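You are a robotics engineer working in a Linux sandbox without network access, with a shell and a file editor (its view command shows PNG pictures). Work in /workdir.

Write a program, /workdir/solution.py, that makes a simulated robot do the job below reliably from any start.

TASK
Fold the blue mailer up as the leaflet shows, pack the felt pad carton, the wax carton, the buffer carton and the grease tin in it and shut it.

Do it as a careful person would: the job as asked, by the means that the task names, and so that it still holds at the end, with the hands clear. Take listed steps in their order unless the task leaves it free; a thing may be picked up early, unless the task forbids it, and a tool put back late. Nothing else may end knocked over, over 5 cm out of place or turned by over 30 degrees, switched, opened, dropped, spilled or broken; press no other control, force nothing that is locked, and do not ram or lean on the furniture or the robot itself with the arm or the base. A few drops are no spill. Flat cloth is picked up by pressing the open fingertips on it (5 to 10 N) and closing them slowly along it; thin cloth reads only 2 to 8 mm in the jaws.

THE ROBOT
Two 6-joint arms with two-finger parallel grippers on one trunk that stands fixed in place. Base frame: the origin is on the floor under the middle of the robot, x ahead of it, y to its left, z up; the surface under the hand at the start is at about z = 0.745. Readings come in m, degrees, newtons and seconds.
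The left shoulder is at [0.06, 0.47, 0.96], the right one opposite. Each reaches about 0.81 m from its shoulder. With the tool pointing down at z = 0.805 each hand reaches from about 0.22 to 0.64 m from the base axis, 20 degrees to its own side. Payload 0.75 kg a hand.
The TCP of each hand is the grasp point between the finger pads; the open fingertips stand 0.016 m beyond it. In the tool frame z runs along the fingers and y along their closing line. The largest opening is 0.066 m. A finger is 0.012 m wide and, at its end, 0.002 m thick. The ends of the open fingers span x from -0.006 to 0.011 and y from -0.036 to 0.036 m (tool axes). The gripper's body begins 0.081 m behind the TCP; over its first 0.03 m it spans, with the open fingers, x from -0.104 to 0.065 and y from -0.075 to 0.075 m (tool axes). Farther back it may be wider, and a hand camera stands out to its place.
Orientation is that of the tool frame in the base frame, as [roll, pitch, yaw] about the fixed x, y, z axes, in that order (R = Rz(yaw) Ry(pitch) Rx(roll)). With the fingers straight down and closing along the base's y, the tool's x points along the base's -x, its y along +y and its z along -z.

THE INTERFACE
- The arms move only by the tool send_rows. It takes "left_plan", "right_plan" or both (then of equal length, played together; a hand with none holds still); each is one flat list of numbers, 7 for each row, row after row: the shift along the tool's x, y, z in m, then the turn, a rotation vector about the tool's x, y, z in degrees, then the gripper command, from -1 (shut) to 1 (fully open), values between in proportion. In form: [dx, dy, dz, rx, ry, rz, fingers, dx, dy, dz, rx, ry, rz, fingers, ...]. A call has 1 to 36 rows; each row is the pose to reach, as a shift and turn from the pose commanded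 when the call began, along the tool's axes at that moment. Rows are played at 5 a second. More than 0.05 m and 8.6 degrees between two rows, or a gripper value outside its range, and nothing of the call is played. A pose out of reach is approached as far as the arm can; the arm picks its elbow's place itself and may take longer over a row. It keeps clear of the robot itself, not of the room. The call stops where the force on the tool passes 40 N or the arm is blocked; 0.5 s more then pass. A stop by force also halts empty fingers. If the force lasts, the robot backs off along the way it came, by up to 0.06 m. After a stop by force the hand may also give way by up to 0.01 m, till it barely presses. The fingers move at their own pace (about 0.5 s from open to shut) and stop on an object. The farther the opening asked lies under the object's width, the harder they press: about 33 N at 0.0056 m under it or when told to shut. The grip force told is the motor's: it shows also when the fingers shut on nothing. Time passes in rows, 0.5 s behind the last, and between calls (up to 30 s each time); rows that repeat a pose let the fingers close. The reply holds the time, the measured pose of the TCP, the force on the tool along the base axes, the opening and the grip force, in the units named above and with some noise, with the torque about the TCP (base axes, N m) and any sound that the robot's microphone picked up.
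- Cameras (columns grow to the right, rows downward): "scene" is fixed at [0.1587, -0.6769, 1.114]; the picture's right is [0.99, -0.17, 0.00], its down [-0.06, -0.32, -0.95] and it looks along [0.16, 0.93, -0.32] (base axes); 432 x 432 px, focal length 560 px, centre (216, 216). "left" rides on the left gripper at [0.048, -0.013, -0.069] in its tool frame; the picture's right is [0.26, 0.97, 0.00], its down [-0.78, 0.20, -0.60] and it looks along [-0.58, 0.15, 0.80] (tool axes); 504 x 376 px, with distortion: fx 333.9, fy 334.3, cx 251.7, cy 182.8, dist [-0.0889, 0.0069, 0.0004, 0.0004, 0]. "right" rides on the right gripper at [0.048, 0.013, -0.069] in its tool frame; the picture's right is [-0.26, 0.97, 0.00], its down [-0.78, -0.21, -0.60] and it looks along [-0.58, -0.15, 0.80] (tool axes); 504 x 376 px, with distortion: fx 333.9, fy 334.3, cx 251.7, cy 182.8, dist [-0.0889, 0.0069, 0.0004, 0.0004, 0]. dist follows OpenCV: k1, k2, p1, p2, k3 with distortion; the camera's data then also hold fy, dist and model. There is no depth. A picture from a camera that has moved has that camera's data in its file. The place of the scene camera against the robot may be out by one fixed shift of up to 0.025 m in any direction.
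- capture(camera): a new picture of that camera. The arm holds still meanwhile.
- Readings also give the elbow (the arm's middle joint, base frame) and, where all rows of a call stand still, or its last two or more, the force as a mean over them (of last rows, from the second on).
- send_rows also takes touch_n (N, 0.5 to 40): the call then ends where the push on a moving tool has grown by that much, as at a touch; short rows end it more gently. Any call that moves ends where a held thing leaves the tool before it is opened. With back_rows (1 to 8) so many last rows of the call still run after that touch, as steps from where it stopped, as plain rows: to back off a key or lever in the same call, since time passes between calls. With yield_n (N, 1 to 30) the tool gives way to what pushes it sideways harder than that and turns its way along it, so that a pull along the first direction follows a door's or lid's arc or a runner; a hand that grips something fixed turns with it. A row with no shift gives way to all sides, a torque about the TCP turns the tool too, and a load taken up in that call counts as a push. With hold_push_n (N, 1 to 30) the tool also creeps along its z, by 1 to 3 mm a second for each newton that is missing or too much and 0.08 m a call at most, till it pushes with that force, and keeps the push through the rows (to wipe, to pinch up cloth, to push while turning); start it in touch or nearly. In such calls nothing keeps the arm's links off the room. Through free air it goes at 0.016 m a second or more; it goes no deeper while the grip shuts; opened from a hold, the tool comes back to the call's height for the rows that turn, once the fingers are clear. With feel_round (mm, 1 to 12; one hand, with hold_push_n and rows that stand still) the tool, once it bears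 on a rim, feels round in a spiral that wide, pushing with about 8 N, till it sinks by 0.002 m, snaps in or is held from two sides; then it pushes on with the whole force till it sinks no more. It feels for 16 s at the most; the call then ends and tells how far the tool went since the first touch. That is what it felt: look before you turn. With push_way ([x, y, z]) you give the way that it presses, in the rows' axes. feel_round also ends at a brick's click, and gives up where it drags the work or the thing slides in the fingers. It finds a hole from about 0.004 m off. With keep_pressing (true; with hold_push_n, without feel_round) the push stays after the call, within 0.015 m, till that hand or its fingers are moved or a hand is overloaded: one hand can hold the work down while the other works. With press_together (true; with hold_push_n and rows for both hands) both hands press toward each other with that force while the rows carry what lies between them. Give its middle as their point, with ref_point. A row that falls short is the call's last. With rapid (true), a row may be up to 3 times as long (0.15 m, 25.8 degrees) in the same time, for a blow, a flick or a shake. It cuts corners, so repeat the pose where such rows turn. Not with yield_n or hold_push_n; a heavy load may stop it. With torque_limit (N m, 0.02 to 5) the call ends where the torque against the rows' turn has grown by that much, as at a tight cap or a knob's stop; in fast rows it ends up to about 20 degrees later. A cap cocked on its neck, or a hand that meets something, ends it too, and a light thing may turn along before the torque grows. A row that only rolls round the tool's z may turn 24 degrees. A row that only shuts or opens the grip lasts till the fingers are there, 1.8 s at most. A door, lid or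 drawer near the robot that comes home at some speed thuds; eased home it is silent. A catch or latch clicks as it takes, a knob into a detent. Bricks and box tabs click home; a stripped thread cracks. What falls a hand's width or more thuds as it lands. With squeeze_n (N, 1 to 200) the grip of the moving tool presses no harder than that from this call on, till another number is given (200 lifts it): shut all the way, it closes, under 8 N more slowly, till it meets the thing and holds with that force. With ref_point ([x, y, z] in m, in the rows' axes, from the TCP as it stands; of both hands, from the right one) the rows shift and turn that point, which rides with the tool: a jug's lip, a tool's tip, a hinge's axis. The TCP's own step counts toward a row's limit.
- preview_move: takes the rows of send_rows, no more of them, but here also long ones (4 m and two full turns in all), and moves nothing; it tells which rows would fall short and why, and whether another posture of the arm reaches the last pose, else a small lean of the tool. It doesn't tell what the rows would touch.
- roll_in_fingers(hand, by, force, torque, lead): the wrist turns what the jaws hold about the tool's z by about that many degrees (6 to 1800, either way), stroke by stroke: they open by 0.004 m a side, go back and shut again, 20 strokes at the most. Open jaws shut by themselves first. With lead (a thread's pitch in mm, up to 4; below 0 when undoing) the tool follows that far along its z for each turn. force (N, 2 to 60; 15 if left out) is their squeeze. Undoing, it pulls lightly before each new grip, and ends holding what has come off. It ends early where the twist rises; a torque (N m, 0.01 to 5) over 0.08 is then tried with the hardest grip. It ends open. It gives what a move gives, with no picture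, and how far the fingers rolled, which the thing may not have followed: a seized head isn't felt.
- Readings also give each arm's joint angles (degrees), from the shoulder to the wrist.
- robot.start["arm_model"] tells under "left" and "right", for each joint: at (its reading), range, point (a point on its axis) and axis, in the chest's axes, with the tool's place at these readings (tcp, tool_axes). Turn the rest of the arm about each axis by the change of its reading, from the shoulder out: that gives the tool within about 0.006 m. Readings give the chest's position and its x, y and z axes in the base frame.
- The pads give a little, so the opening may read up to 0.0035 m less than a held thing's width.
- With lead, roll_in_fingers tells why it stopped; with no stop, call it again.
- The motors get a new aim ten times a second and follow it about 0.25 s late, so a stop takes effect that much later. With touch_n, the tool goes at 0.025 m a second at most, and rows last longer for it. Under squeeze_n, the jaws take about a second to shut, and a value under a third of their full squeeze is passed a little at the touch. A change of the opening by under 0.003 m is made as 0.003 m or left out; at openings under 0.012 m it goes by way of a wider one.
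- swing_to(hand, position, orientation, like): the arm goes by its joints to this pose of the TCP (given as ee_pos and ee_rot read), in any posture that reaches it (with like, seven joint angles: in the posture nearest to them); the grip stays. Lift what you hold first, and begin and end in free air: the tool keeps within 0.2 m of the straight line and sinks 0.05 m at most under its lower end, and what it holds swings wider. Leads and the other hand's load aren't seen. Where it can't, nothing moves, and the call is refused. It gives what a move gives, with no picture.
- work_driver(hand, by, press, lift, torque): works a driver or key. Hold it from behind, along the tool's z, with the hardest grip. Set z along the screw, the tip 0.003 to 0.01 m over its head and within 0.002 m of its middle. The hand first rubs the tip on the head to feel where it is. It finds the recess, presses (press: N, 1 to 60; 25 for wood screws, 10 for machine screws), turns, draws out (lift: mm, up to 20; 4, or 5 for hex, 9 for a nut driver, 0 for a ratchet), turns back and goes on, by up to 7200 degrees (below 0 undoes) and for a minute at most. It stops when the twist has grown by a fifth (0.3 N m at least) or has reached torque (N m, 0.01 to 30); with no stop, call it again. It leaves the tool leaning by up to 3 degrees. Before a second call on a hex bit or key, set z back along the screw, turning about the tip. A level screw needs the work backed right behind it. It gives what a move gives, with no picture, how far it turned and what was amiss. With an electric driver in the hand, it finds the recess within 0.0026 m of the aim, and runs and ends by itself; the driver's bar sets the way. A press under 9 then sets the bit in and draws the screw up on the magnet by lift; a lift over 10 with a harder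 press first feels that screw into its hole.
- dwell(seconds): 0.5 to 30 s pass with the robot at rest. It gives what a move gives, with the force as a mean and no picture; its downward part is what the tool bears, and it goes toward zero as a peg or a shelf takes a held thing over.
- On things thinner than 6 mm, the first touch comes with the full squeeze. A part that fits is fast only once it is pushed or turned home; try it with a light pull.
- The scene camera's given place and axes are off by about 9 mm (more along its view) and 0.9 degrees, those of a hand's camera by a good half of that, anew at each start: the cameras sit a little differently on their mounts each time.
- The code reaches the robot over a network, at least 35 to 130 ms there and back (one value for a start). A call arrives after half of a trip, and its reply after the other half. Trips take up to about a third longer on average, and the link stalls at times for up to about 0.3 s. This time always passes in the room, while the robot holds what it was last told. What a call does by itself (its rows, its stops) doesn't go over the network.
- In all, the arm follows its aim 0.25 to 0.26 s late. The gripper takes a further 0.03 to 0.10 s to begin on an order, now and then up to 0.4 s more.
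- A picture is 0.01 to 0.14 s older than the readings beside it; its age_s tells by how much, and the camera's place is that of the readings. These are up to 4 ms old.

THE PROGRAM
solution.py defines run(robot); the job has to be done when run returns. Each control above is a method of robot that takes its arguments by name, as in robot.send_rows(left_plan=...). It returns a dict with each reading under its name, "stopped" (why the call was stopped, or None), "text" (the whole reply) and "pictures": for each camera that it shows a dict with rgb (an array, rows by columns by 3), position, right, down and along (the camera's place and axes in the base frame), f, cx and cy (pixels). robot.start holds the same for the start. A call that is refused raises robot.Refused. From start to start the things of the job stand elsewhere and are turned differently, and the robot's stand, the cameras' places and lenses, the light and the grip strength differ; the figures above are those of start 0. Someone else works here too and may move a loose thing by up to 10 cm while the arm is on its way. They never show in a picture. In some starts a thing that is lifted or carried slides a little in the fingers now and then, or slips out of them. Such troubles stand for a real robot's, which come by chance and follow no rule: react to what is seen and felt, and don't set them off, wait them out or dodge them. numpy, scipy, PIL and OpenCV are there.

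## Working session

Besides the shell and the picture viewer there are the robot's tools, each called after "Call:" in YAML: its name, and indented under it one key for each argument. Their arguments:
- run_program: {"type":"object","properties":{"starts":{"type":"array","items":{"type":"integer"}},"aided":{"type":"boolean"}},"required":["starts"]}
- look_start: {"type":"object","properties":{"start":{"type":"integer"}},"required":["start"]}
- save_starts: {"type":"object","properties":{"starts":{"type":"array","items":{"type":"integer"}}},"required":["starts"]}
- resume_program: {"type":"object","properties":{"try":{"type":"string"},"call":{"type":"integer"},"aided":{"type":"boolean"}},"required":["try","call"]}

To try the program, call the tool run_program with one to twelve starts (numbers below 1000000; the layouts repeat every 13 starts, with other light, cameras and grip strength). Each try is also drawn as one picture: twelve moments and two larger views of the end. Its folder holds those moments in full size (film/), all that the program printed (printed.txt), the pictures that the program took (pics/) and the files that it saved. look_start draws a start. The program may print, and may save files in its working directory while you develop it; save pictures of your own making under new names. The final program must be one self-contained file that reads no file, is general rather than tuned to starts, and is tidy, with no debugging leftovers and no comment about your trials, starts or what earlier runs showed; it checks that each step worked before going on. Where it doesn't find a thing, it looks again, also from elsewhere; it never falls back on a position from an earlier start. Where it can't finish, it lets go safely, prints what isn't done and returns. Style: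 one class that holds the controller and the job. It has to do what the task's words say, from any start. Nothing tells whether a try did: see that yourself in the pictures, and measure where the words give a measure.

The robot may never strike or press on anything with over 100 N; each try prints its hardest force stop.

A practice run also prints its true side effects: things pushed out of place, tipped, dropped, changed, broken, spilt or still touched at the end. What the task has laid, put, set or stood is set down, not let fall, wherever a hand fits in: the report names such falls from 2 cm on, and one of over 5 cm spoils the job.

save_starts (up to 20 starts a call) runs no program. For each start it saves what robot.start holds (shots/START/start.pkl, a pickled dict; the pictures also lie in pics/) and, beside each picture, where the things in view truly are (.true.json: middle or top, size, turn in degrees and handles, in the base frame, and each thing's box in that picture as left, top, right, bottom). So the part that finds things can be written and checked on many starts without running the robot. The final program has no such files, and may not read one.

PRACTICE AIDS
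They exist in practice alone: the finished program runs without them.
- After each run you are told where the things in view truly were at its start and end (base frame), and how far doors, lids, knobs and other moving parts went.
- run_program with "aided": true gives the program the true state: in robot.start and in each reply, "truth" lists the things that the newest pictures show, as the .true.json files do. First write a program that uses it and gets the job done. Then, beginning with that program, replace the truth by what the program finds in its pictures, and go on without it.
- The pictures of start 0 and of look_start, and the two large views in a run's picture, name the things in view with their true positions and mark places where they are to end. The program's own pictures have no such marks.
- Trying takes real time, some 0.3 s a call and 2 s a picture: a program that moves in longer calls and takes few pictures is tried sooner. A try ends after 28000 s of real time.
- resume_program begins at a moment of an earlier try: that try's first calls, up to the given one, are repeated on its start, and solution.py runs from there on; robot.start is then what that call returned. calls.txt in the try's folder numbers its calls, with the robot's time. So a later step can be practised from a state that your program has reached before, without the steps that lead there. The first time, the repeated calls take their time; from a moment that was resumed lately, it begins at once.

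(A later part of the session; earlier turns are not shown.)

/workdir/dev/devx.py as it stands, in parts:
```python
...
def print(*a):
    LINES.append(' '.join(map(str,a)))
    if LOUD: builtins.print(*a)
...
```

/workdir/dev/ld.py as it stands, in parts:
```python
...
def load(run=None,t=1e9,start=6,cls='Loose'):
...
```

```bash
cd /workdir && cat s/45_vision.py
```

```text
    # ---- seeing ----

    def view(self, camera, data=None):
        """A picture with its lens, and its camera's given pose: in the tool's frame for a camera on a hand."""
        data = data or self.robot.capture(camera=camera)["pictures"][camera]
        position, axes = np.array(data["position"]) * 1000, np.c_[data["right"], data["down"], data["along"]]
        if camera in HANDS:
            origin, frame = self.read_pose(camera)
            position, axes = (position - origin) @ frame, frame.T @ axes
        rgb = cv2.GaussianBlur(data["rgb"].astype("f"), (0, 0), 1.0)
        if camera not in self.balance:
            self.find_balance(camera, rgb)
        return dict(camera=camera, pose=(position, axes), joints=self.read_joints(camera) if camera in HANDS else None,
                    rgb=rgb * self.balance.get(camera, np.float32(1)), dist=np.array(data.get("dist", [0.0] * 5)),
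                    lens=np.array([[data["f"], 0, data["cx"]], [0, data.get("fy", data["f"]), data["cy"]], [0, 0, 1]]))

    @staticmethod
    def grow(mask, by):
        """A mask widened by so many pixels, or narrowed where that is below 0."""
        disc = cv2.getStructuringElement(cv2.MORPH_ELLIPSE, (2 * abs(by) + 1,) * 2)
        return (cv2.dilate if by > 0 else cv2.erode)(mask.astype(np.uint8), disc) > 0

    @staticmethod
    def largest(mask, share=1.0):
        """The patches of a mask that have at least a share of the largest one's area."""
        _, labels, stats, _ = cv2.connectedComponentsWithStats(mask.astype(np.uint8))
        areas = np.r_[0, stats[1:, cv2.CC_STAT_AREA]]
        return mask & (areas >= share * areas.max())[labels]

    def find_balance(self, camera, rgb):
        """Finds a camera's white balance from the table round the blank, if the picture shows enough of it."""
        bright, coolness = rgb.max(2) > 70, np.log((rgb[..., 2] + 4) / (rgb[..., 0] + 4))
        wood = np.percentile(coolness[bright], 15)
        blank = self.largest(bright & (coolness > wood + 0.95))
        table = self.grow(blank, 20) & ~self.grow(blank, 5) & bright & (coolness < wood + 0.3)
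        if blank.sum() > 2500 and table.sum() > 800:
            colour = np.median(rgb[table], 0)
            self.balance[camera] = (TABLE_TINT * colour[1] / colour).astype("f")

    def camera_pose(self, view):
        position, axes = view["pose"]
        error = self.mount[view["camera"]]
        position, axes = position + error[:3], axes @ Rotation.from_rotvec(error[3:], degrees=True).as_matrix()
        if view["joints"] is None:
            return position, axes
        origin, frame = self.pose_of(view["camera"], view["joints"])
        return origin + frame @ position, frame @ axes

    def rays(self, view, mask, most=None):
        """The directions, in the camera's frame, of the pixels of a mask, or of a sample of them."""
        pixels = np.argwhere(mask)[:, ::-1].astype(float)
        pixels = np.vstack([self.random.permutation(pixels)[:most] if most else pixels, [0, 0]])
        rays = np.c_[cv2.undistortPoints(pixels[:, None], view["lens"], view["dist"])[:, 0], np.ones(len(pixels))][:-1]
        return rays / np.linalg.norm(rays, axis=1)[:, None]

    def land(self, view, rays, height):
        """Where rays meet the level plane at a height over the table."""
        position, axes = self.camera_pose(view)
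        rays = rays @ axes.T
        return position[:2] + rays[:, :2] * ((TABLE + height - position[2]) / np.minimum(rays[:, 2], -1e-3))[:, None]

    def sort_pixels(self, view):
        """Masks of the blue card, of bare wood, and of the pixels near anything else, such as the robot."""
        red, _, blue = np.moveaxis(view["rgb"], 2, 0)
        card, wood = blue - 1.5 * red > 10, (red - 1.2 * blue > 6) & (red > 65)
        return card, wood, self.grow(self.grow(~card & ~wood, -3), 7)

    def sample_mailer(self, view, flat=False):
        """Adds to a picture the rays by which it judges a model: on edges, on the card, and beside the card."""
        card, wood, foreign = self.sort_pixels(view)
        card = self.largest(card, 0.25)
        red, _, blue = np.moveaxis(view["rgb"], 2, 0)
        layers = np.dstack([(blue - red) / 2 + 128, 0 * red if flat else 70 * np.log(blue / 8 + 1)])
        edges = cv2.Canny(layers.clip(0, 255).astype(np.uint8), 20, 40, L2gradient=True) > 0
        edges &= self.grow(card, 3) & ~foreign & (self.grow(self.grow(wood, -5), 9) | (not flat))
        edges[:3] = edges[-3:] = edges[:, :3] = edges[:, -3:] = False
        beside = self.grow(self.grow(wood, -4) & self.grow(card, 45), 2)
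        view["rays"] = [self.rays(view, mask, most) for mask, most in ((edges, 600), (self.grow(card, -2), 300), (beside, 300))]
        return view

    def mailer_faces(self, view, flat=False):
        """The corners, in the base frame, of that face of each panel which is turned to a camera."""
        if flat:
            return [self.to_base(np.c_[outline, [CARD] * len(outline)], view.get("place"))
                    for outline in [*self.outlines.values(), *STRIPS]]
        eye, faces = self.to_mailer(self.camera_pose(view)[0]), []
        for name, (turn, shift) in self.fold(self.angles).items():
            height = CARD * ((eye - shift) @ turn[:, 2] > CARD / 2)
            faces.append(self.outlines[name] @ turn[:, :2].T + height * turn[:, 2] + shift)
        return np.split(self.to_base(np.vstack(faces)), np.cumsum([len(face) for face in faces])[:-1])

    def misfit(self, view, faces, solid=False):
        """By how many pixels each of a picture's rays is at odds with convex faces; if solid, with their outline."""
        position, axes = self.camera_pose(view)
        corners = (np.vstack(faces) - position) @ axes
        counts = np.array([len(face) for face in faces])
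        first = np.cumsum(counts) - counts
        following = np.arange(len(corners)) + 1
        following[first + counts - 1] = first
        normals = np.cross(corners[first + 1] - corners[first], corners[first + 2] - corners[first])
        heights = (normals * corners[first]).sum(1)
        sides = np.cross(corners[following], corners) * np.repeat(np.sign(heights), counts)[:, None]
        sides *= view["lens"][0, 0] / np.linalg.norm(sides, axis=1)[:, None]
        edge, inside, outside = (np.maximum.reduceat(sides @ rays.T, first) for rays in view["rays"])
        if solid:
            edge = edge.min(0)
        else:
            depth = np.abs(heights[:, None] / (normals @ view["rays"][0].T + 1e-9))
            cover = np.where(edge < -1.5, depth, np.inf).min(0)
            edge = np.where(depth < cover + 8, np.abs(edge), 99).min(0)
        return np.r_[edge, np.maximum(inside.min(0), 0), np.maximum(-outside.min(0), 0)]

    def mailer_misfit(self, views, flat=False):
        return np.concatenate([self.misfit(view, self.mailer_faces(view, flat), flat) for view in views])

    @staticmethod
    def fit(knobs, residuals, scales):
        """Robust least squares over knobs (holder, key, expected value, spread), with ever stricter tolerances."""
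        expected, spread = np.array([knob[2:] for knob in knobs], float).T
        for scale in scales:
            base, slopes = residuals(), []
            for holder, key, _, _ in knobs:
                holder[key] += 0.01
                slopes.append((residuals() - base) / 0.01)
                holder[key] -= 0.01
            slopes = np.where(np.abs(slopes) < 30, slopes, 0)
            weighted = slopes / (1 + (base / scale) ** 2) ** 2 / (4 + scale ** 2)
            away = np.array([holder[key] for holder, key, _, _ in knobs]) - expected
            steps = np.linalg.solve(weighted @ slopes.T + np.diag(spread ** -2), -weighted @ base - away / spread ** 2)
            for (holder, key, _, _), step in zip(knobs, steps):
                holder[key] += step

    @staticmethod
    def discord(residuals, cap=5):
        """The share of rays that do not agree with a model."""
        return np.minimum(np.abs(residuals) / cap, 1).mean() if len(residuals) else 1.0

    def camera_knobs(self, camera):
        if camera == "scene":
            return [(self.mount[camera], k, 0, 15 if k < 3 else 1) for k in range(6)]
        return [(holder[camera], k, 0, spread) for holder, spreads in (
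            (self.mount, (6, 5, 7, 0.5, 0.5, 0.5)), (self.offset, (2, 1, 1, 4, 3, 4)), (self.stand, (1.5, 1.5, 1.5, 0.5, 0.5)))
            for k, spread in enumerate(spreads)]

    def place_knobs(self, place, spread=50):
        return [(place, k, place[k], spread) for k in range(3)]

    def find_blank(self, views):
        """Searches pictures for the flat blank, at any heading; tells whether it is there."""
        best, middle = (1.0, self.place), np.vstack(list(self.panel_points.values())).mean(0)
        for view in views:
            spots = self.land(view, self.rays(view, self.largest(self.sort_pixels(view)[0]), 500), CARD)
            for heading in range(-180, 180, 30) if len(spots) else ():
                self.place = np.r_[np.median(spots, 0) - (self.about(2, heading) @ middle)[:2], heading]
                self.fit(self.place_knobs(self.place, 200), lambda: self.mailer_misfit([view], True), (60, 40, 30, 20, 12, 8))
                best = min(best, (self.discord(self.mailer_misfit(views, True), 25), self.place), key=lambda pair: pair[0])
        self.place = best[1]
        return best[0] < 0.5

    def observe(self, views, hinges=()):
        """Fits the mailer's place and angles to pictures, where the hinges named may be anywhere; tells if all agrees."""
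        place, angles, outcomes = self.place, self.angles, []
        hinges = [name for name in hinges if name not in self.locked]

        def residuals():
            return self.mailer_misfit(views)

        def trial(name, angle):
            self.angles[name] = angle
            return self.discord(residuals(), 10) + abs(angle - angles[name]) / 20000

        areas = [{**view, "rays": [view["rays"][0][:0], *view["rays"][1:]]} for view in views]
        for turn in (None, 0, -30, 30):
            self.place, self.angles = place + [0, 0, turn or 0], dict(angles)
            if turn is not None:
                self.fit(self.place_knobs(self.place, 100), lambda: self.mailer_misfit(areas), (80, 80, 60, 60, 40, 40, 25, 15, 8, 5))
            for name in hinges:
                lowest = -48.0 if self.angles[PANELS[name][0]] > 30 else 0.0
                self.angles[name] = min([angles[name], *np.arange(lowest, 121, 6)], key=lambda angle: trial(name, angle))
            knobs = [(self.angles, name, angle, 5 if name in hinges else 0.2 + min(abs(angle), 20) / 10)
                     for name, angle in self.angles.items() if name != "base" and name not in self.locked]
            self.fit(self.place_knobs(self.place) + knobs, residuals, (12, 8, 5, 3, 2, 1.5, 1.5))
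            outcomes.append((self.discord(residuals()), self.place, self.angles))
            if outcomes[-1][0] < 0.16:
                break
        discord, self.place, self.angles = min(outcomes, key=lambda outcome: outcome[0])
        return discord < 0.3

    def lookouts(self, hand, point, distances, toward=0, spread=180, slants=(0, 45)):
        """A stage whose poses show a point (x, y, and its height if any) clear of the fingers, seen toward a heading."""
        eye, lens = self.eye[hand]
        sight = lens @ [0, -0.2, 1] / np.hypot(0.2, 1)
        looks = self.turns @ sight
        slant = np.degrees(np.arccos(np.clip(-looks[:, 2], -1, 1)))
        aside = (np.degrees(np.arctan2(looks[:, 1], looks[:, 0])) - toward + 180) % 360 - 180
        turns = self.turns[(slant >= slants[0]) & (slant <= slants[1]) & (np.abs(aside) <= spread) & (self.turns[:, 2, 2] < -0.45)]
        points = np.vstack([turns @ ([2, 0, 16] - eye - distance * sight) for distance in distances])
        return self.stage(points + [*point, 0][:3], np.tile(turns, (len(distances), 1, 1)), OPEN, place=(0, 0, 0))

    def look_from(self, hand, stage):
        """Takes a hand to one of a stage's poses, and a picture from there once the arm is at rest."""
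        self.travel(hand, self.choose(hand, [stage])[0])
        self.play(hand, [(self.joints[hand], OPEN, np.zeros(3))], 1)
        return self.view(hand)

    def calibrate(self, count):
        """Finds how the arms and the cameras are off, from pictures of the flat blank; tells if all agree."""
        place = self.place = self.place.copy()
        views, earlier = [], [view for _, views in self.bearings for view in views]

        def take(camera):
            views.append({**self.sample_mailer(self.view(camera), True), "place": place})

        take("scene")
        for hand in HANDS:
            stage = self.lookouts(hand, self.to_base([20, -40 * (hand == "right"), 0])[:2], (220, 280, 350, 430), slants=(0, 55))
            joints = np.vstack([self.joints_for(hand, stage["position"], stage["axes"], wrist)
                                for wrist in ((1, -1) if earlier else (1,))])
            joints = joints[((joints > JOINT_RANGE[0] + 15) & (joints < JOINT_RANGE[1] - 15)).all(1)
                            & (np.abs(joints[:, 4]) > 20) & (np.abs(joints[:, 3]) < 125)]
            joints = self.random.permutation(joints)[:800]
            joints = joints[np.minimum(*self.room(hand, joints, OPEN, self.surroundings(hand))[:2]) > 60]
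            chosen = [view["joints"] for view in earlier if view["camera"] == hand] + [self.joints[hand]]
            for _ in range(count):
                apart = np.linalg.norm((joints[:, None] - chosen) * [2, 2, 2, 0.7, 1, 0.7], axis=-1).min(1)
                chosen.append(joints[apart.argmax()])
            chosen = chosen[-count:]
            while chosen:
                nearest = np.argmin([np.abs(each - self.joints[hand]).max() + 200 * (each[4] * self.joints[hand][4] < 0)
                                     for each in chosen])
                self.travel(hand, (None, None, OPEN, None, chosen.pop(nearest)), 3)
                take(hand)
                own = [view for view in earlier + views if view["camera"] == hand]
                self.fit(self.camera_knobs(hand), lambda: self.mailer_misfit(own, True), (40, 20, 10, 4))
            self.park(hand, 400)
        take("scene")
        knobs = [knob for spot, _ in [*self.bearings, (place, views)] for knob in self.place_knobs(spot)]
        knobs += [knob for camera in self.mount for knob in self.camera_knobs(camera)]
        self.fit(knobs, lambda: self.mailer_misfit(earlier + views, True), (30, 15, 8, 4, 2, 1.5, 1, 1))
        self.place = place.copy()
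        self.note_bearings(earlier + views)
        if max(self.discord(self.mailer_misfit([view], True)) for view in views) > 0.25:
            return False
        self.bearings.append((place, views))
        return True

    def park(self, hand, distance=340, panel="base"):
        """Takes a hand to its own side, out of the other's way, where its camera overlooks the mailer and a panel."""
        turn, shift = self.fold(self.angles)[panel]
        point = self.to_base(0.75 * (turn @ self.panel_points[panel].mean(0) + shift)) - [0, 0, TABLE]
        stage = self.lookouts(hand, point, (distance, distance + 40), -90 * SIDE[hand], 50, (30, 52))
        self.travel(hand, self.choose(hand, [stage])[0], 3)

    def survey(self, *hinges):
        """Finds how the mailer stands, with all cameras; looks again from farther off if it is not made out."""
        for distance in (340, 400, 460):
            free = [hand for hand in HANDS if hand != self.holder]
            for hand in free:
                self.park(hand, distance, *hinges[-1:])
            views = [self.sample_mailer(self.view(camera)) for camera in ("scene", *free)]
            if self.observe(views, hinges):
                return
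        raise RuntimeError("the mailer is not made out")
```

```bash
cd /workdir && cat s/40_plan.py; ls runs | tail -20; grep -n "blocked\|lock\|roll" runs/117_start10/trace.txt | head -30 | cut -c1-260
```

```text
    # ---- planning ----

    def stage(self, point, turns, opening=0.0, finger=0, push=None, force=(0, 0, 0), touch=(), angles=None, back=0,
              facing=0.35, place=None):
        """One stop on a hand's way: the tool poses to choose from that put a fingertip at a point.

        All is in the mailer's frame, or in that of another place. finger is 0 for the middle, or a direction for the finger lying that way.
        With push, the tip's face that looks that way comes to the point. back draws the hand back along its fingers.
        """
        turns = np.reshape(turns, (-1, 3, 3))
        tips, cost = turns @ [2, 0, 16 + back], 0
        if np.any(finger):
            tips = tips + turns[..., 1] * np.sign(turns[..., 1] @ finger)[:, None] * (opening / 2 + 1)
        if push is not None:
            depth = np.abs(push @ turns[..., :2]) @ [6, 1 if np.any(finger) else opening / 2 + 2]
            tips = tips + depth[:, None] * push
            cost = (np.maximum(facing - turns[..., 2] @ push, 0) / 0.07) ** 2
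        heading = self.about(2, (self.place if place is None else place)[2])
        return dict(position=self.to_base(point - tips, place), axes=heading @ turns, opening=opening,
                    force=heading @ force, touch=touch, angles=angles, cost=cost)

    def choose(self, hand, stages, onward=False, rigid=False, leap=None):
        """The cheapest run of tool poses through the stages: clear of things, off the joints' ends, smooth.

        onward starts from the hand's present pose; rigid keeps one choice throughout; leap is a stage reached through free air.
        """
        before, total, trail = self.joints[hand][None], np.zeros(1), []
        for stage in stages:
            joints = np.vstack([self.joints_for(hand, stage["position"], stage["axes"], wrist) for wrist in (1, -1)])
            margin = np.minimum(joints - JOINT_RANGE[0], JOINT_RANGE[1] - joints).min(1)
            margin = np.minimum(margin, np.abs(joints[:, 4]) - 6)
            kept = np.flatnonzero(margin > 3)
            if not len(kept):
                raise RuntimeError(f"the {hand} arm cannot reach there")
            joints, margin, kept = joints[kept], margin[kept], kept % len(stage["axes"])
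            fingers = body = touched = np.full(len(joints), 99.0)
            if stage["touch"] is not None:
                fingers, body, touched = self.room(hand, joints, stage["opening"],
                                                   self.surroundings(hand, stage["angles"], stage["touch"]))
            cost = sum((np.maximum(wanted - gap, 0) / scale) ** 2 for gap, wanted, scale in (
                (fingers, 8, 3), (body, 20, 5), (touched, 0, 2), (margin, 15, 5), (-np.abs(joints[:, 3]), -110, 30)))
            cost = cost + np.broadcast_to(stage["cost"], len(stage["axes"]))[kept]
            flips = joints[:, None, 4] * before[:, 4] < 0
            steps = cdist(joints, before, "sqeuclidean") + 1e4 * flips
            if len(trail) == leap:
                steps = total + steps / 2000 + 500 * flips
            else:
                steps = total + (steps / 200 + (steps / 1200) ** 3 if trail or onward else np.sqrt(steps) / 100)
            if rigid and trail:
                steps = steps + 1e6 * (kept[:, None] != trail[-1][0])
            total = cost + steps.min(1)
            best = np.argsort(total)[:1500]
            total, before = total[best], joints[best]
            trail.append((kept[best], before, steps.argmin(1)[best], np.minimum(fingers + 5, body)[best]))
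        index, way, gaps = total.argmin(), [], []
        for stage, (kept, joints, parents, gap) in zip(stages[::-1], trail[::-1]):
            way.insert(0, (stage["position"][kept[index]], stage["axes"][kept[index]], stage["opening"], stage["force"],
                           joints[index]))
            gaps.insert(0, gap[index])
            index = parents[index]
        self.note(hand, way, gaps, total.min())
        return way

    def travel(self, hand, target, rest=1):
        """Takes the hand through free air to a pose, round whatever stands in the way."""
        opening, ends = target[2], np.array([self.joints[hand], target[4]])
        clouds = self.surroundings(hand)

        def gap(joints):
            fingers, body, _ = self.room(hand, joints, max(opening, self.opening[hand]), clouds)
            tips, tools = self.pose_of(hand, joints)
            height = tips[:, 2] + 16 * tools[:, 2, 2] - opening / 2 * np.abs(tools[:, 2, 1]) - TABLE
            height = height - 75 * bool(self.carried)
            return np.minimum(np.minimum(fingers, body), height)

        def line(a, b):
            return np.linspace(a, b, int(np.abs((b - a) * [2, 2, 1.5, 1, 1, 0.7]).max() / 4) + 2)

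        shares = self.random.uniform(-0.1, 1.1, (300, 1))
        nodes = ends[0] + shares * (ends[1] - ends[0]) + self.random.normal(size=(300, 6)) * [15, 15, 15, 20, 20, 30]
        tips, tools = self.pose_of(hand, ends)
        backed = [self.joints_for(hand, tips - out * tools[..., 2] + [0, 0, up], tools, ends)
                  for out, up in ((40, 0), (0, 40), (60, 60), (120, 0), (0, 140))]
        nodes = np.vstack([*backed, nodes - [0, 15, 0, 0, 0, 0]])
        nodes = nodes[((nodes > JOINT_RANGE[0] + 5) & (nodes < JOINT_RANGE[1] - 5)).all(1) & (np.abs(nodes[:, 4]) > 15)]
        nodes = np.vstack([ends, nodes[gap(nodes) > 25]])
        lengths = np.linalg.norm((nodes[:, None] - nodes[None]) * [2, 2, 1.5, 1, 1, 0.7], axis=-1) + 5
        lengths += (600 if self.carried else 60) * (nodes[:, None, 4] * nodes[:, 4] < 0)
        allowed, checked = np.minimum(np.r_[gap(ends) - 2, np.full(len(nodes) - 2, 20)], 20), set()
        while True:
            parents = dijkstra(lengths, False, 1, return_predecessors=True)[1]
            route = [0]
            while route[-1] != 1:
                route.append(parents[route[-1]])
            legs = [leg for leg in zip(route, route[1:]) if leg not in checked]
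            if not legs or len(checked) > 400:
                break
            for a, b in legs:
                joints = line(nodes[a], nodes[b])
                steps = np.arange(len(joints))
                short = np.minimum(np.minimum(allowed[a] + steps, allowed[b] + steps[::-1]), 20) - gap(joints)
                lengths[a, b] = lengths[b, a] = lengths[a, b] + 100 * max(short.max(), 0)
                checked.add((a, b))
        rows = []
        for a, b in zip(route, route[1:]):
            for joints in line(nodes[a], nodes[b])[:0:-2][::-1]:
                if abs(joints[4]) > 8 or nodes[a, 4] * nodes[b, 4] > 0:
                    if joints[4] * (rows[-1][0] if rows else self.joints[hand])[4] < 0:
                        self.play(hand, rows, 0)
                        self.swing(hand, joints)
                        rows = []
                    rows.append((joints, opening, np.zeros(3)))
        self.play(hand, rows, rest)

    def leaning(self, toward, spread=90, tilts=(0, 61)):
        """The tool turns whose fingers lean within a range of tilts and near a heading."""
        fingers = self.turns[:, :, 2]
        tilt = np.degrees(np.arccos(np.clip(-fingers[:, 2], -1, 1)))
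        aside = (np.degrees(np.arctan2(fingers[:, 1], fingers[:, 0])) - toward + 180) % 360 - 180
        return self.turns[(tilt >= tilts[0] - 0.1) & (tilt <= tilts[1] + 0.1) & ((np.abs(aside) <= spread) | (tilt < 1))]

    def forking(self, toward, tilts, sways=(0,), twists=(0,)):
        """The tool turns whose closing line runs toward a heading, tilted along it and swayed about it."""
        return np.array([self.about(2, toward + twist) @ self.about(1, -tilt) @ self.about(0, sway) @ self.lean(0, 0, roll)
                         for twist in twists for tilt in tilts for sway in sways for roll in (90, -90)])

    def note(self, *what):
        pass

107_start6
108_start6
109_start6
110_start0
110_start1
110_start5
110_start8
111_start8
112_start0
113_start0
114_start2
114_start3
114_start7
114_start8
115_start2
116_start3
117_start10
117_start11
117_start12
117_start9
64:== 8 right side locked @742
73:right side locked: the right arm was stopped: stopped in row 15 (right hand): the arm was blocked; the commanded pose is now the measured one
75:   at lock_side:1537 roll_side:1188 follow:1730 follow:370 play:1727 play:328
86:right side locked: the right arm was stopped: stopped in row 15 (right hand): the arm was blocked; the commanded pose is now the measured one
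88:   at lock_side:1537 roll_side:1188 follow:1730 follow:370 play:1727 play:328
100:right side locked: the right arm was stopped: stopped in row 15 (right hand): the arm was blocked; the commanded pose is now the measured one
102:   at lock_side:1537 roll_side:1188 follow:1730 follow:370 play:1727 play:328
114:right side locked: the right arm was stopped: stopped in row 15 (right hand): the arm was blocked; the commanded pose is now the measured one
116:   at lock_side:1537 roll_side:1188 follow:1730 follow:370 play:1727 play:328
127:right side locked: the right arm was stopped: stopped in row 15 (right hand): the arm was blocked; the commanded pose is now the measured one
129:   at lock_side:1537 roll_side:1188 follow:1730 follow:370 play:1727 play:328
```

```bash
cd /workdir && cat dev/mk2.sh dev/ej.py; ls dev; sed -n 385,400p runs/117_start10/calls.txt | cut -c1-250
```

```text
#!/bin/bash
# mk2.sh experiment.py [RUN CALL]... -> solution.py (dev build, with the controller states of those moments inlined), then dry run
cd /workdir; cat s/[0-8]*.py dev/devx.py "$1" > solution.py; shift
python3 - "$@" <<'P' >> solution.py
import sys,glob,pickle,base64,zlib,os
ST={}; a=sys.argv[1:]
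for run,c in zip(a[::2],a[1::2]):
    d=glob.glob(f'/workdir/runs/{run}')[0]; L=[l.split() for l in open(d+'/calls.txt') if l.split()[0].isdigit()]
    if c[0]=='t': c=[l[0] for l in L if float(l[1])<=float(c[1:])+.06][-1]
    c=[l[0] for l in L if int(l[0])<=int(c) and l[-1]=='send_rows'][-1]; t=[float(l[1]) for l in L if l[0]==c][0]
    S=pickle.load(open(d+'/states.pkl','rb')); k=max(x for x in S if x<=t+.06); ST[t]=base64.b64encode(zlib.compress(pickle.dumps(S[k]))).decode(); print('state',k,run,'call',c,file=sys.stderr)
print(f'STATES={ST!r}')
P
ulimit -v 5000000; python3 -u dev/dry2.py ${START:-4} $1 2>/tmp/err || grep -v "^ *[~^]*$" /tmp/err | tail -${TB:-3}
def exp(s):
    if s.fake:
        s.seek_blank=lambda:s.at(360,341,26); s.calibrate=lambda n:True; s.table_end=-400
        if 'board' not in s.things: s.mark('board',np.array([453,-15,-11.]),*BOARD)
        def sg(n):
            b=s.things['board']
            for (k,g),(u,v) in zip(GOODS.items(),((-98,0),(-30,0),(36,0),(106,42))):
                if k in n: s.mark(k,np.r_[s.to_base([u,v,0],b)[:2],b[2]+90],*g[:2],27)
            s.mark('board',b,*BOARD)
        s.survey_goods=sg
        pe=s.pry_ear
        def pry(h,e,p): pe(h,e,p); s.angles[f'{h} {e} ear']=12
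        s.pry_ear=pry; ck=s.click_side
        def cl(h): ck(h); s.clicked=True
        s.click_side=cl
        def li(n):
            for k in n: s.mark(k,np.r_[s.to_base([*SLOTS[k],0])[:2],s.place[2]],*GOODS[k][:2],21)
            return []
        s.look_inside=li
    s.job(None,LAST)
base.py
cam.py
ctl.py
devx.py
dry.py
dry2.py
e1.py
e10.py
e11.py
e12.py
e13.py
e14.py
e15.py
e16.py
e17.py
e18.py
e19.py
e2.py
e20.py
e21.py
e22.py
e23.py
e24.py
e25.py
e26.py
e27.py
e28.py
e29.py
e3.py
e30.py
e31.py
e32.py
e33.py
e34.py
e35.py
e36.py
e37.py
e38.py
e39.py
e4.py
e40.py
e41.py
e42.py
e43.py
e44.py
e45.py
e46.py
e47.py
e48.py
e49.py
e5.py
e50.py
e51.py
e6.py
e60.py
e61.py
e62.py
e63.py
e64.py
e65.py
e66.py
e67.py
e68.py
e7.py
e8.py
e9.py
ed.py
ej.py
errfit.py
final.py
g1.py
geo.py
j.sh
kin.py
lay.py
ld.py
mk.sh
mk2.sh
obs.py
old_job_101.py
old_job_66.py
old_job_74.py
old_job_92.py
old_job_98.py
old_job_T.py
old_job_fork.py
old_job_splint.py
outline.py
outline2.py
p.sh
pv.py
sheet.py
srch.py
sum.sh
sysid.py
true4.py
vis.py
385 781.7 s capture
386 781.9 s capture
387 784.1 s send_rows
388 785.9 s send_rows
389 789.0 s send_rows
390 790.5 s send_rows
391 790.6 s capture
392 790.8 s capture
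393 794.0 s send_rows
394 797.5 s send_rows
395 798.4 s swing_to
396 799.2 s swing_to
397 799.3 s capture
398 800.2 s swing_to
399 801.6 s send_rows
400 803.3 s send_rows
```

```bash
cd /workdir && sed -n 55,90p runs/117_start10/trace.txt | cut -c1-330; cat dev/devx.py | head -150; ls runs/117_start10
```

```text
@679 obs26 0.08 408,186,9 e4,-2,-1
@687.8 raised l -63,25,63 e -3,-1,-0 F 4,-4,-4 w2.5  M404,186,10 t6 fw=85 low=5 rfe=88 bw=57
@689.6 under r -29,-197,38 e 1,-1,1 F -7,-6,0 w65.8  M404,187,10 t6 rbe=75
@701 obs27 0.08 410,185,10 e4,-2,-0 bw=58 row=36 rwt=2? riw=1?
== 7 right side creased @701
@710 obs28 0.10 370,83,16 e4,-3,0
@729.8 pinch r -0,-124,59 e -0,-1,-2 F 8,4,-0 w2.2  M366,86,16 rwt=3 riw=1 fw=89 row=69 rbe=77 low=0 rw=1
@733.8 stamped r -1,-166,10 e -1,3,7 F -13,-11,17 w3.5  M365,86,16 rwt=98 riw=21 row=5 rfe=98 rbe=75 bw=58
@742 obs29 0.09 370,84,16 e4,-2,0 bw=59 row=24 rwt=58? riw=4?
== 8 right side locked @742
@750 obs30 0.09 377,127,26 e3,-1,-1 rwt=57(53)
@766 obs31 0.08 378,127,27 e4,-3,-0 row=43 rwt=53? riw=2?
@775 obs32 0.11 377,124,27 e4,-2,0 fw=81? rwt=52(47) riw=2(6)
@782 obs33 0.08 378,123,27 e5,-3,0 rwt=52(47) riw=2(6)
@784.1 astride l 51,112,56 e -1,1,-0 F -2,4,4 w44.0  M373,126,27 riw=6 fw=79 rwt=47
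@785.9 pinch l 52,112,56 e 0,0,-0 F -2,4,2 w2.0  M374,126,27 lbe=72
@789.0 upright l 26,113,40 e 1,2,-4 F 2,5,19 w2.0  M377,127,28 lfe=86 bw=92
@790 obs34 0.11 380,126,28 e3,-1,-0 riw=2(6)
right side locked: the right arm was stopped: stopped in row 15 (right hand): the arm was blocked; the commanded pose is now the measured one
   TROUBLE @799.2  M381,134,30 rwt=51 riw=4 row=41 rbe=88 rfe=88
   at lock_side:1537 roll_side:1188 follow:1730 follow:370 play:1727 play:328
@819 obs35 0.08 383,131,31 e3,-2,-0 fw=78? bw=75 row=41? rwt=56(51) riw=0(5)
@823 obs36 0.08 384,132,31 e4,-1,-0
@827.4 pinch l -63,40,48 e 0,-0,-0 F -1,6,2 w2.5  M381,132,30 fw=88 lfe=85 bw=72
@831 obs37 0.09 384,131,30 e4,-1,-0 rfe=93(88) riw=0(5)
@844 obs38 0.14 385,129,30 e4,-2,-1 fw=81? rfe=93(88) riw=0(5)
@852 obs39 0.08 385,129,30 e4,-2,-1 lfe=81(85) riw=0(5)
@854.9 astride l 39,115,52 e -1,1,-1 F -1,4,4 w44.0  M381,131,31 fw=79
@856.5 pinch l 40,113,52 e -1,0,-1 F -2,4,2 w2.0  M381,131,30 lbe=69
@858.7 upright l 25,115,41 e -0,1,-3 F 2,6,19 w2.0  M383,132,31 bw=92
@860 obs40 0.08 386,131,31 e3,-1,-0 riw=0(5)
right side locked: the right arm was stopped: stopped in row 15 (right hand): the arm was blocked; the commanded pose is now the measured one
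   TROUBLE @867.9  M386,138,33 t1 rwt=53
   at lock_side:1537 roll_side:1188 follow:1730 follow:370 play:1727 play:328
@886 obs41 0.08 390,134,33 e4,-3,-0 fw=78? bw=75 row=44? rwt=54 riw=0(5)
@889 obs42 0.06 390,135,33 e4,-2,-0

import pickle,time,sys,copy,base64,zlib
KEEP=('stand','locked','offset','mount','balance','things','holder','home','spots','table_end','step','holdname','eye','bias','slack','force','opening','sent','joints','place','angles','obstacles')
ABBR={'front wall':'fw','back wall':'bw','lid':'lid','flap':'flap','base':'base'}
for sd in HANDS:
    for k,v in {'back ear':'be','front ear':'fe','wing':'w','outer wall':'ow','wall top':'wt','inner wall':'iw'}.items(): ABBR[sd+' '+k]=sd[0]+v
FULL={v:k for k,v in ABBR.items()}
def tname(n): return 'base' if n=='blue mailer' else n[12:].replace('lid wing','wing').replace('tuck ','') if n.startswith('blue mailer') else None
CEN={'base':(0,0),'back wall':(94.1,0),'front wall':(-93.9,0),'lid':(186.5,0),'flap':(275.5,0)}
for sd,sg in SIDE.items():
    for k,v in {'back ear':(92.6,127.6),'front ear':(-92.6,127.6),'wing':(187,116.3),'outer wall':(0,135.9),'wall top':(0,171.7),'inner wall':(0,207.1)}.items(): CEN[sd+' '+k]=(v[0],sg*v[1])
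class Dev(MailerPacker):
    def __init__(s,robot):
        t0=robot.start['time_s']; STATE=globals().get('STATE') or (STATES and (next(iter(STATES.values())) if type(robot).__name__=='Fake' else STATES[min(STATES,key=lambda t:abs(t-t0))]))
        if STATE: pics=robot.start.get('pictures'); robot.start['pictures']={h:'x' for h in HANDS}
        super().__init__(robot)
        if STATE: robot.start['pictures']=pics
        s.caps=[]; s.seen={}; s.fake=type(robot).__name__=='Fake'; np.set_printoptions(suppress=True,linewidth=200)
        s.states={}; s.trace=False; s.obs=[]
        if s.fake: robot.owner=s
        s.step=-1
        if STATE:
            s.__dict__.update(pickle.loads(zlib.decompress(base64.b64decode(STATE)))); hn=getattr(s,'holdname',None); s.hold=hn and (getattr(s,hn[0]),*hn[1:]); s.keep()
        if STATE and s.fake:
            robot.q={h:s.joints[h] for h in HANDS}; robot.c={h:[s.sent[h][0]/1000,s.sent[h][1]] for h in HANDS}; robot.g={h:s.opening[h]/33-1 for h in HANDS}; s.last=robot.rep()
    def truth(s):
        T={tname(t['name']):t for t in s.last.get('truth') or []}
        s.tru={**getattr(s,'tru',{}),**{k:t['now'] for k,t in T.items() if k in PANELS and 'now' in t}}
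        return {k:t['now'] for k,t in T.items() if k in PANELS and 'now' in t},(np.array([T['base']['centre'][0]*1000,T['base']['centre'][1]*1000,T['base']['yaw']+90]) if 'base' in T else None)
    def view(s,c,data=None):
        if data=='x': return {'pose':None}
        if data is not None: return super().view(c,data)
        r=s.robot.capture(camera=c); s.last={**s.last,'truth':r.get('truth')}; v=super().view(c,r['pictures'][c])
        v['truth']=s.truth(); v['t']=s.last['time_s']; s.keep()
        return v
    def observe(s,views,hinges=()):
        if s.fake: return True
        rec=dict(views=[{**{k:x for k,x in v.items() if k!='rays'},'rgb':cv2.imencode('.png',v['rgb'].clip(0,255).astype(np.uint8))[1]} for v in views],hinges=hinges,place=s.place.copy(),angles=dict(s.angles),offset=copy.deepcopy(s.offset),stand=copy.deepcopy(s.stand),mount=copy.deepcopy(s.mount))
        ok=super().observe(views,hinges); A={}; P=None
        for v in views: A.update(v['truth'][0]); P=v['truth'][1] if v['truth'][1] is not None else P
        rec.update(true=A,trueplace=P,outplace=s.place.copy(),out=dict(s.angles)); s.obs.append(rec); s.keep()
        print('@%.0f obs%d'%(s.last['time_s'],len(s.obs)-1),'%.2f'%s.discord(s.mailer_misfit(views)),'%.0f,%.0f,%.0f'%tuple(s.place),'' if P is None else 'e%.0f,%.0f,%.0f'%tuple(s.place-P),*['%s=%.0f'%(ABBR[k],a)+('(%.0f)'%A[k] if k in A and abs(A[k]-a)>2.5 else '' if k in A else '?') for k,a in s.angles.items() if k in hinges or abs(A.get(k,a)-a)>4 or abs(a-rec['angles'][k])>4])
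        return ok
    def note_bearings(s,V):
        if s.fake: return
        print('@%.0f cal'%s.last['time_s'],*['%s%.0f'%(v['camera'][0]+('-' if v['joints'] is not None and v['joints'][4]<0 else ''),100*s.discord(s.mailer_misfit([v],True))) for v in V],*[s.stand[h].round(1) for h in HANDS])
    def note_patch(s,n,b,p): print('@%.0f patch'%s.last['time_s'],n,b.round(),p.round())
    def is_unmoved(s,v,n): return True if s.fake else super().is_unmoved(v,n)
    def keep(s):
        s.holdname=s.hold and (s.hold[0].__name__,*s.hold[1:])
        s.states[s.last['time_s']]=copy.deepcopy({k:getattr(s,k) for k in KEEP if hasattr(s,k)})
    def play(s,*a,**k):
        try: super().play(*a,**k)
        finally: s.keep()
    def follow(s,h,targets,pace=12,rest=1):
        if not s.trace or len(targets)<3: return super().follow(h,targets,pace,rest)
        for i in range(0,len(targets),s.trace):
            super().follow(h,targets[i:i+s.trace],pace,rest if i+s.trace>=len(targets) else 0); s.show(h,min(i+s.trace,len(targets)))
    def cal4(s):
        s.offset={'left':np.array([0.68,0.65,-0.65,-3.04,1.9,-1.74]),'right':np.array([2.5,1.68,-1.55,-7.36,0.78,-2.97])}
    def at(s,x,y,hd,**A): s.place=np.array([x,y,hd],float); s.angles.update({FULL[k]:v for k,v in A.items()})
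    def rehome(s,dz=8):
        for h in HANDS:
            p,R=s.pose_of(h,s.read_joints(h)); q=s.joints_for(h,p+[0,0,dz],R,s.read_joints(h)); p,R=s.aim(h,q,np.zeros(3))
            s.opening[h]=min(66,s.last[h+'_width']*1000)
            s.last=s.robot.swing_to(hand=h,position=(p/1000).tolist(),orientation=Rotation.from_matrix(R).as_euler('xyz',degrees=True).tolist(),like=np.insert(q,2,0).tolist()); s.sent[h]=(p,R); s.joints[h]=q
    def cap(s,c,tag=''):
        r=s.robot.capture(camera=c); s.caps.append(dict(cam=c,tag=tag,pic=r['pictures'][c],truth=r.get('truth'),read={k:v for k,v in s.last.items() if k not in('pictures','truth','arm_model')},place=s.place.copy(),angles=dict(s.angles))); s.last={**s.last,'truth':r.get('truth')}; s.keep(); return r
    def sync(s,pose=True):
        T={tname(t['name']):t for t in s.last.get('truth') or []}; T={k:t for k,t in T.items() if k in PANELS}
        for k,t in T.items():
            if 'now' in t: s.angles[k]=t['now']
        def known(k): return k=='base' or (k in T and known(PANELS[k][0]))
        F=s.fold(s.angles); K=[k for k in T if known(k) and (k=='base' or T[k]['centre'][2]<.80)]
        if len(K)<3 or not pose: return
        A=np.array([F[k][0]@[*CEN[k],1.5]+F[k][1] for k in K])[:,:2]; B=np.array([T[k]['centre'][:2] for k in K])*1000; a=A-A.mean(0); b=B-B.mean(0)
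        hd=np.degrees(np.arctan2((a[:,0]*b[:,1]-a[:,1]*b[:,0]).sum(),(a*b).sum())); s.place=np.array([*(B.mean(0)-s.about(2,hd)[:2,:2]@A.mean(0)),hd])
    def ang(s):
        o=''
        for t in s.last.get('truth') or []:
            k=tname(t['name'])
            if k=='base' and s.seen.get('M')!=(t['centre'],t['yaw'],t['tilt']): s.seen['M']=(t['centre'],t['yaw'],t['tilt']); o+=' M%d,%d,%g'%(t['centre'][0]*1000,t['centre'][1]*1000,t['yaw']+90)+(' t%g'%t['tilt'] if t['tilt'] else '')
            if k in ABBR and 'now' in t and abs(t['now']-s.seen.get(k,0))>1: s.seen[k]=t['now']; o+=' %s=%.0f'%(ABBR[k],t['now'])
        return o
    def show(s,h,tag=''):
        if s.fake: return
        e=(s.pose_of(h,s.read_joints(h))[0]-s.pose_of(h,s.joints[h])[0])@s.about(2,s.place[2]); f=lambda v:','.join('%.0f'%x for x in v)
        print(*(['@%.1f'%s.last['time_s']] if isinstance(tag,str) else []),tag,h[0],f(s.fingertip(h)),'e',f(e),'F',f(np.array(s.last.get(h+'_mean force',s.last[h+'_force']))@s.about(2,s.place[2])),'w%.1f'%(s.last[h+'_width']*1000),s.ang(),*[l for l in s.last['text'].split('\n') if 'sound' in l.lower() or 'click' in l or 'heard' in l])
    def choose(s,hand,stages,*a,**k):
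        s.stg=stages; return super().choose(hand,stages,*a,**k)
    def worst(s,hand,stop,stage):
        other=HANDS[hand=='left']; C={**s.obstacles,other:s.hand_cloud(other,s.joints[other],s.opening[other])}
        for n,(R,t) in s.fold({**s.angles,**(stage['angles'] or {})}).items():
            p=s.panel_points[n]@R.T+t; C[ABBR[n]]=s.to_base(p[p[:,2]>6])
        o=[]
        for n,p in C.items():
            if len(p):
                l=(p-stop[0])@stop[1]*[1,SIDE[hand],1]; f,b=s.hand_distance(*l.T,stop[2]); o+=[(b.min(),n+':b%s'%np.round(l[b.argmin()]).astype(int))]+([] if FULL.get(n,n) in stage['touch'] else [(f.min()+5,n+':f')])
        return ' '.join('%s %.0f'%(n,g) for g,n in sorted(o)[:2])
    def note(s,hand,way,gaps,cost):
        if not s.fake: return
        def d(R):
            R=s.about(2,-s.place[2])@R; az=np.degrees(np.arctan2(R[1,2],R[0,2])); t=np.degrees(np.arccos(min(1,-R[2,2]))); M=s.lean(az,t,0).T@R
            return '%.0f/%.0f/%.0f'%(az,t,-np.degrees(np.arctan2(M[1,0],M[0,0])))
        print(sys._getframe(3).f_code.co_name[:9],hand[0],'q5 %.0f'%way[0][4][4],'cost %.0f'%cost,'gap',*['%.0f'%min(g,40) for g in gaps],'|',*[d(way[i][1]) for i in sorted({0,len(way)//3,2*len(way)//3,len(way)-1})],*([s.worst(hand,way[np.argmin(gaps)],s.stg[np.argmin(gaps)])] if min(gaps)<10 else []))
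    def pinch(s,h,a,b,sq=200):
        if s.fake: return s.grip(h,0,3,sq)
        return super().pinch(h,a,b,sq)
    def survey_goods(s,n):
        if s.fake: return
        super().survey_goods(n); T={t['name'].replace('spares ',''):t for t in s.last.get('truth') or []}
        print('@%.0f board'%s.last['time_s'],s.things['board'].round(),'end %.0f'%s.table_end,*[k[:4]+str((s.things[k][:2]-np.array(T[k]['centre'][:2])*1000).round()) for k in ['board',*n] if k in T])
    def note_trouble(s):
        if not s.fake: s.cap('scene'); print('   TROUBLE @%.1f'%s.last['time_s'],s.ang())
        import traceback
        print('   at',*['%s:%d'%(f.name,f.lineno) for f in traceback.extract_tb(sys.exc_info()[2])[1:] if f.name not in('<lambda>',)])
        if s.fake or getattr(s,'strict',False): raise KeyboardInterrupt
    def job(s,first=None,last=99):
        first=s.step if first is None else first
        for i,st in enumerate(s.steps(),-1):
            if first<=i<=last:
                s.step=i; print('==',i,st[0],'@%.0f'%s.last['time_s']); s.see_to(*st)
import builtins
LINES=[]
def print(*a):
    LINES.append(' '.join(map(str,a)))
    if LOUD: builtins.print(*a)
LOUD=True
def run(robot):
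    global LOUD
    s=Dev(robot); LOUD=s.fake
    try: exp(s); print('DONE @%.0f'%s.last['time_s'])
    except (RuntimeError,KeyboardInterrupt) as e:
        print('ERR',e); s.cap('scene'); print(s.ang())
        if s.fake: raise
    except Exception:
        import traceback; print(traceback.format_exc()[-600:])
        if s.fake: raise
    finally: open('trace.txt','w').write('\n'.join(LINES)+'\n'); builtins.print(LINES[-1][:80]); pickle.dump(s.obs,open('obs.pkl','wb')); pickle.dump(s.states,open('states.pkl','wb')); pickle.dump(s.caps,open('caps.pkl','wb')); pickle.dump([({}, {k:v for k,v in s.last.items() if k!='pictures'})],open('log.pkl','wb'))
def explain(s,hand,stage):
    J=s.joints_for(hand,stage['position'],stage['axes'],1)
    for i,q in enumerate(J):
        R=s.about(2,-s.place[2])@stage['axes'][i]
        print('f',np.round(R[:,2],2),'cam',np.round(R[:,0],2),'q',np.round(q),s.worst(hand,(stage['position'][i],stage['axes'][i],stage['opening']),stage))
class Loose(Dev):
    """Plans only: hands jump to their targets."""
    def read_joints(s,h): return s.joints[h] if hasattr(s,'joints') and h in s.joints and hasattr(s,'log') else super().read_joints(h)
    def play(s,h,rows,rest=1,**k): s.joints[h],s.opening[h],s.force[h]=rows[-1]
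    def follow(s,h,T,pace=12,rest=1,rapid=False):
        q=T[-1][4] if len(T[-1])>4 else s.joints_for(h,*T[-1][:2],s.joints[h])
calls.txt
caps.pkl
film
film.png
log.pkl
obs.pkl
pics
printed.txt
solution.py
states.pkl
trace.txt
```

```bash
cd /workdir && cat dev/ld.py; python3 - <<'P'
import pickle,numpy as np,cv2
C=pickle.load(open('runs/117_start10/caps.pkl','rb'))
print(len(C))
for c in C[:3]:
    r=c['read']; print({k:v for k,v in r.items() if k.startswith('right') or k in('time_s','stopped')})
    print([(t['name'][12:],t.get('now')) for t in c['truth'] if 'now' in t])
im=[cv2.resize(c['pic']['rgb'][60:330,60:400],None,fx=2,fy=2,interpolation=cv2.INTER_CUBIC)[:,:,::-1] for c in C[:2]]
cv2.imwrite('/tmp/a.png',np.hstack(im))
P
cat runs/117_start10/printed.txt | tail -20 | cut -c1-600
```

```text
import sys,pickle,glob,runpy,numpy as np
sys.path.insert(0,'/workdir/dev'); np.set_printoptions(suppress=True,precision=1,linewidth=200)
def load(run=None,t=1e9,start=6,cls='Loose'):
    src=''.join(open(f).read() for f in sorted(glob.glob('/workdir/s/[0-8]*.py')))+open('/workdir/dev/devx.py').read()+'\nSTATES={}\n'
    G={'__name__':'sol'}; exec(compile(src,'sol','exec'),G)
    argv=sys.argv; sys.argv=argv[:1]; import dry2; s=G[cls](dry2.Fake(start)); sys.argv=argv
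    if run:
        S=pickle.load(open(f'/workdir/runs/{run}/states.pkl','rb')); s.__dict__.update(S[max(k for k in S if k<=t+.06)])
        hn=getattr(s,'holdname',None); s.hold=hn and (getattr(s,hn[0]),*hn[1:])
    s.log=[]; s.loud=True
    return s,G
6
{'stopped': None, 'time_s': 799.2, 'right_ee_pos': [0.4817, -0.0288, 0.8133], 'right_ee_rot': [123.4, 3.5, -169.8], 'right_force': [5.1, 3.7, -1.2], 'right_moment': [-0.05, 0.0, 0.14], 'right_width': 0.0655, 'right_finger_force': 0.0, 'right_joint angles': [31.8, 53.2, 0.0, 71.2, 71.0, 53.9, -25.1], 'right_elbow': [0.2939, -0.3251, 1.092]}
[('left back ear', 71.5), ('right wall top', 51.3), ('right inner wall', 4.0), ('left outer wall', 0.5), ('left front ear', 85.4), ('right outer wall', 40.9), ('left wall top', 0.0), ('left lid wing', 1.0), ('right back ear', 88.1), ('right front ear', 88.2), ('left inner wall', 0.0)]
{'stopped': None, 'time_s': 867.9, 'right_ee_pos': [0.4912, -0.023, 0.8159], 'right_ee_rot': [122.0, 8.8, -176.1], 'right_force': [1.7, 0.7, -0.7], 'right_moment': [0.07, -0.01, 0.02], 'right_width': 0.0658, 'right_finger_force': 0.1, 'right_joint angles': [33.0, 51.0, 0.0, 76.5, 80.1, 45.5, -33.7], 'right_elbow': [0.287, -0.3231, 1.1029]}
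[('left back ear', 68.9), ('right wall top', 52.9), ('right inner wall', 4.3), ('left outer wall', 0.6), ('left front ear', 84.8), ('right outer wall', 40.0), ('left wall top', 0.0), ('left lid wing', 1.0), ('right front ear', 88.1), ('right back ear', 88.0), ('left inner wall', 0.0)]
{'stopped': None, 'time_s': 940.3, 'right_ee_pos': [0.4745, -0.0248, 0.8123], 'right_ee_rot': [123.9, 3.4, -170.4], 'right_force': [-1.1, -0.3, -0.9], 'right_moment': [0.01, -0.04, 0.0], 'right_width': 0.0655, 'right_finger_force': 0.0, 'right_joint angles': [32.8, 52.1, 0.0, 73.2, 71.6, 52.2, -25.3], 'right_elbow': [0.2901, -0.3222, 1.097]}
[('left back ear', 71.9), ('right wall top', 53.9), ('right inner wall', 4.5), ('left outer wall', 0.6), ('left front ear', 87.2), ('right outer wall', 39.5), ('left wall top', 0.0), ('left lid wing', 1.0), ('right back ear', 88.0), ('right lid wing', 1.5), ('left inner wall', 0.0)]
 M385,135,33 rwt=53
```

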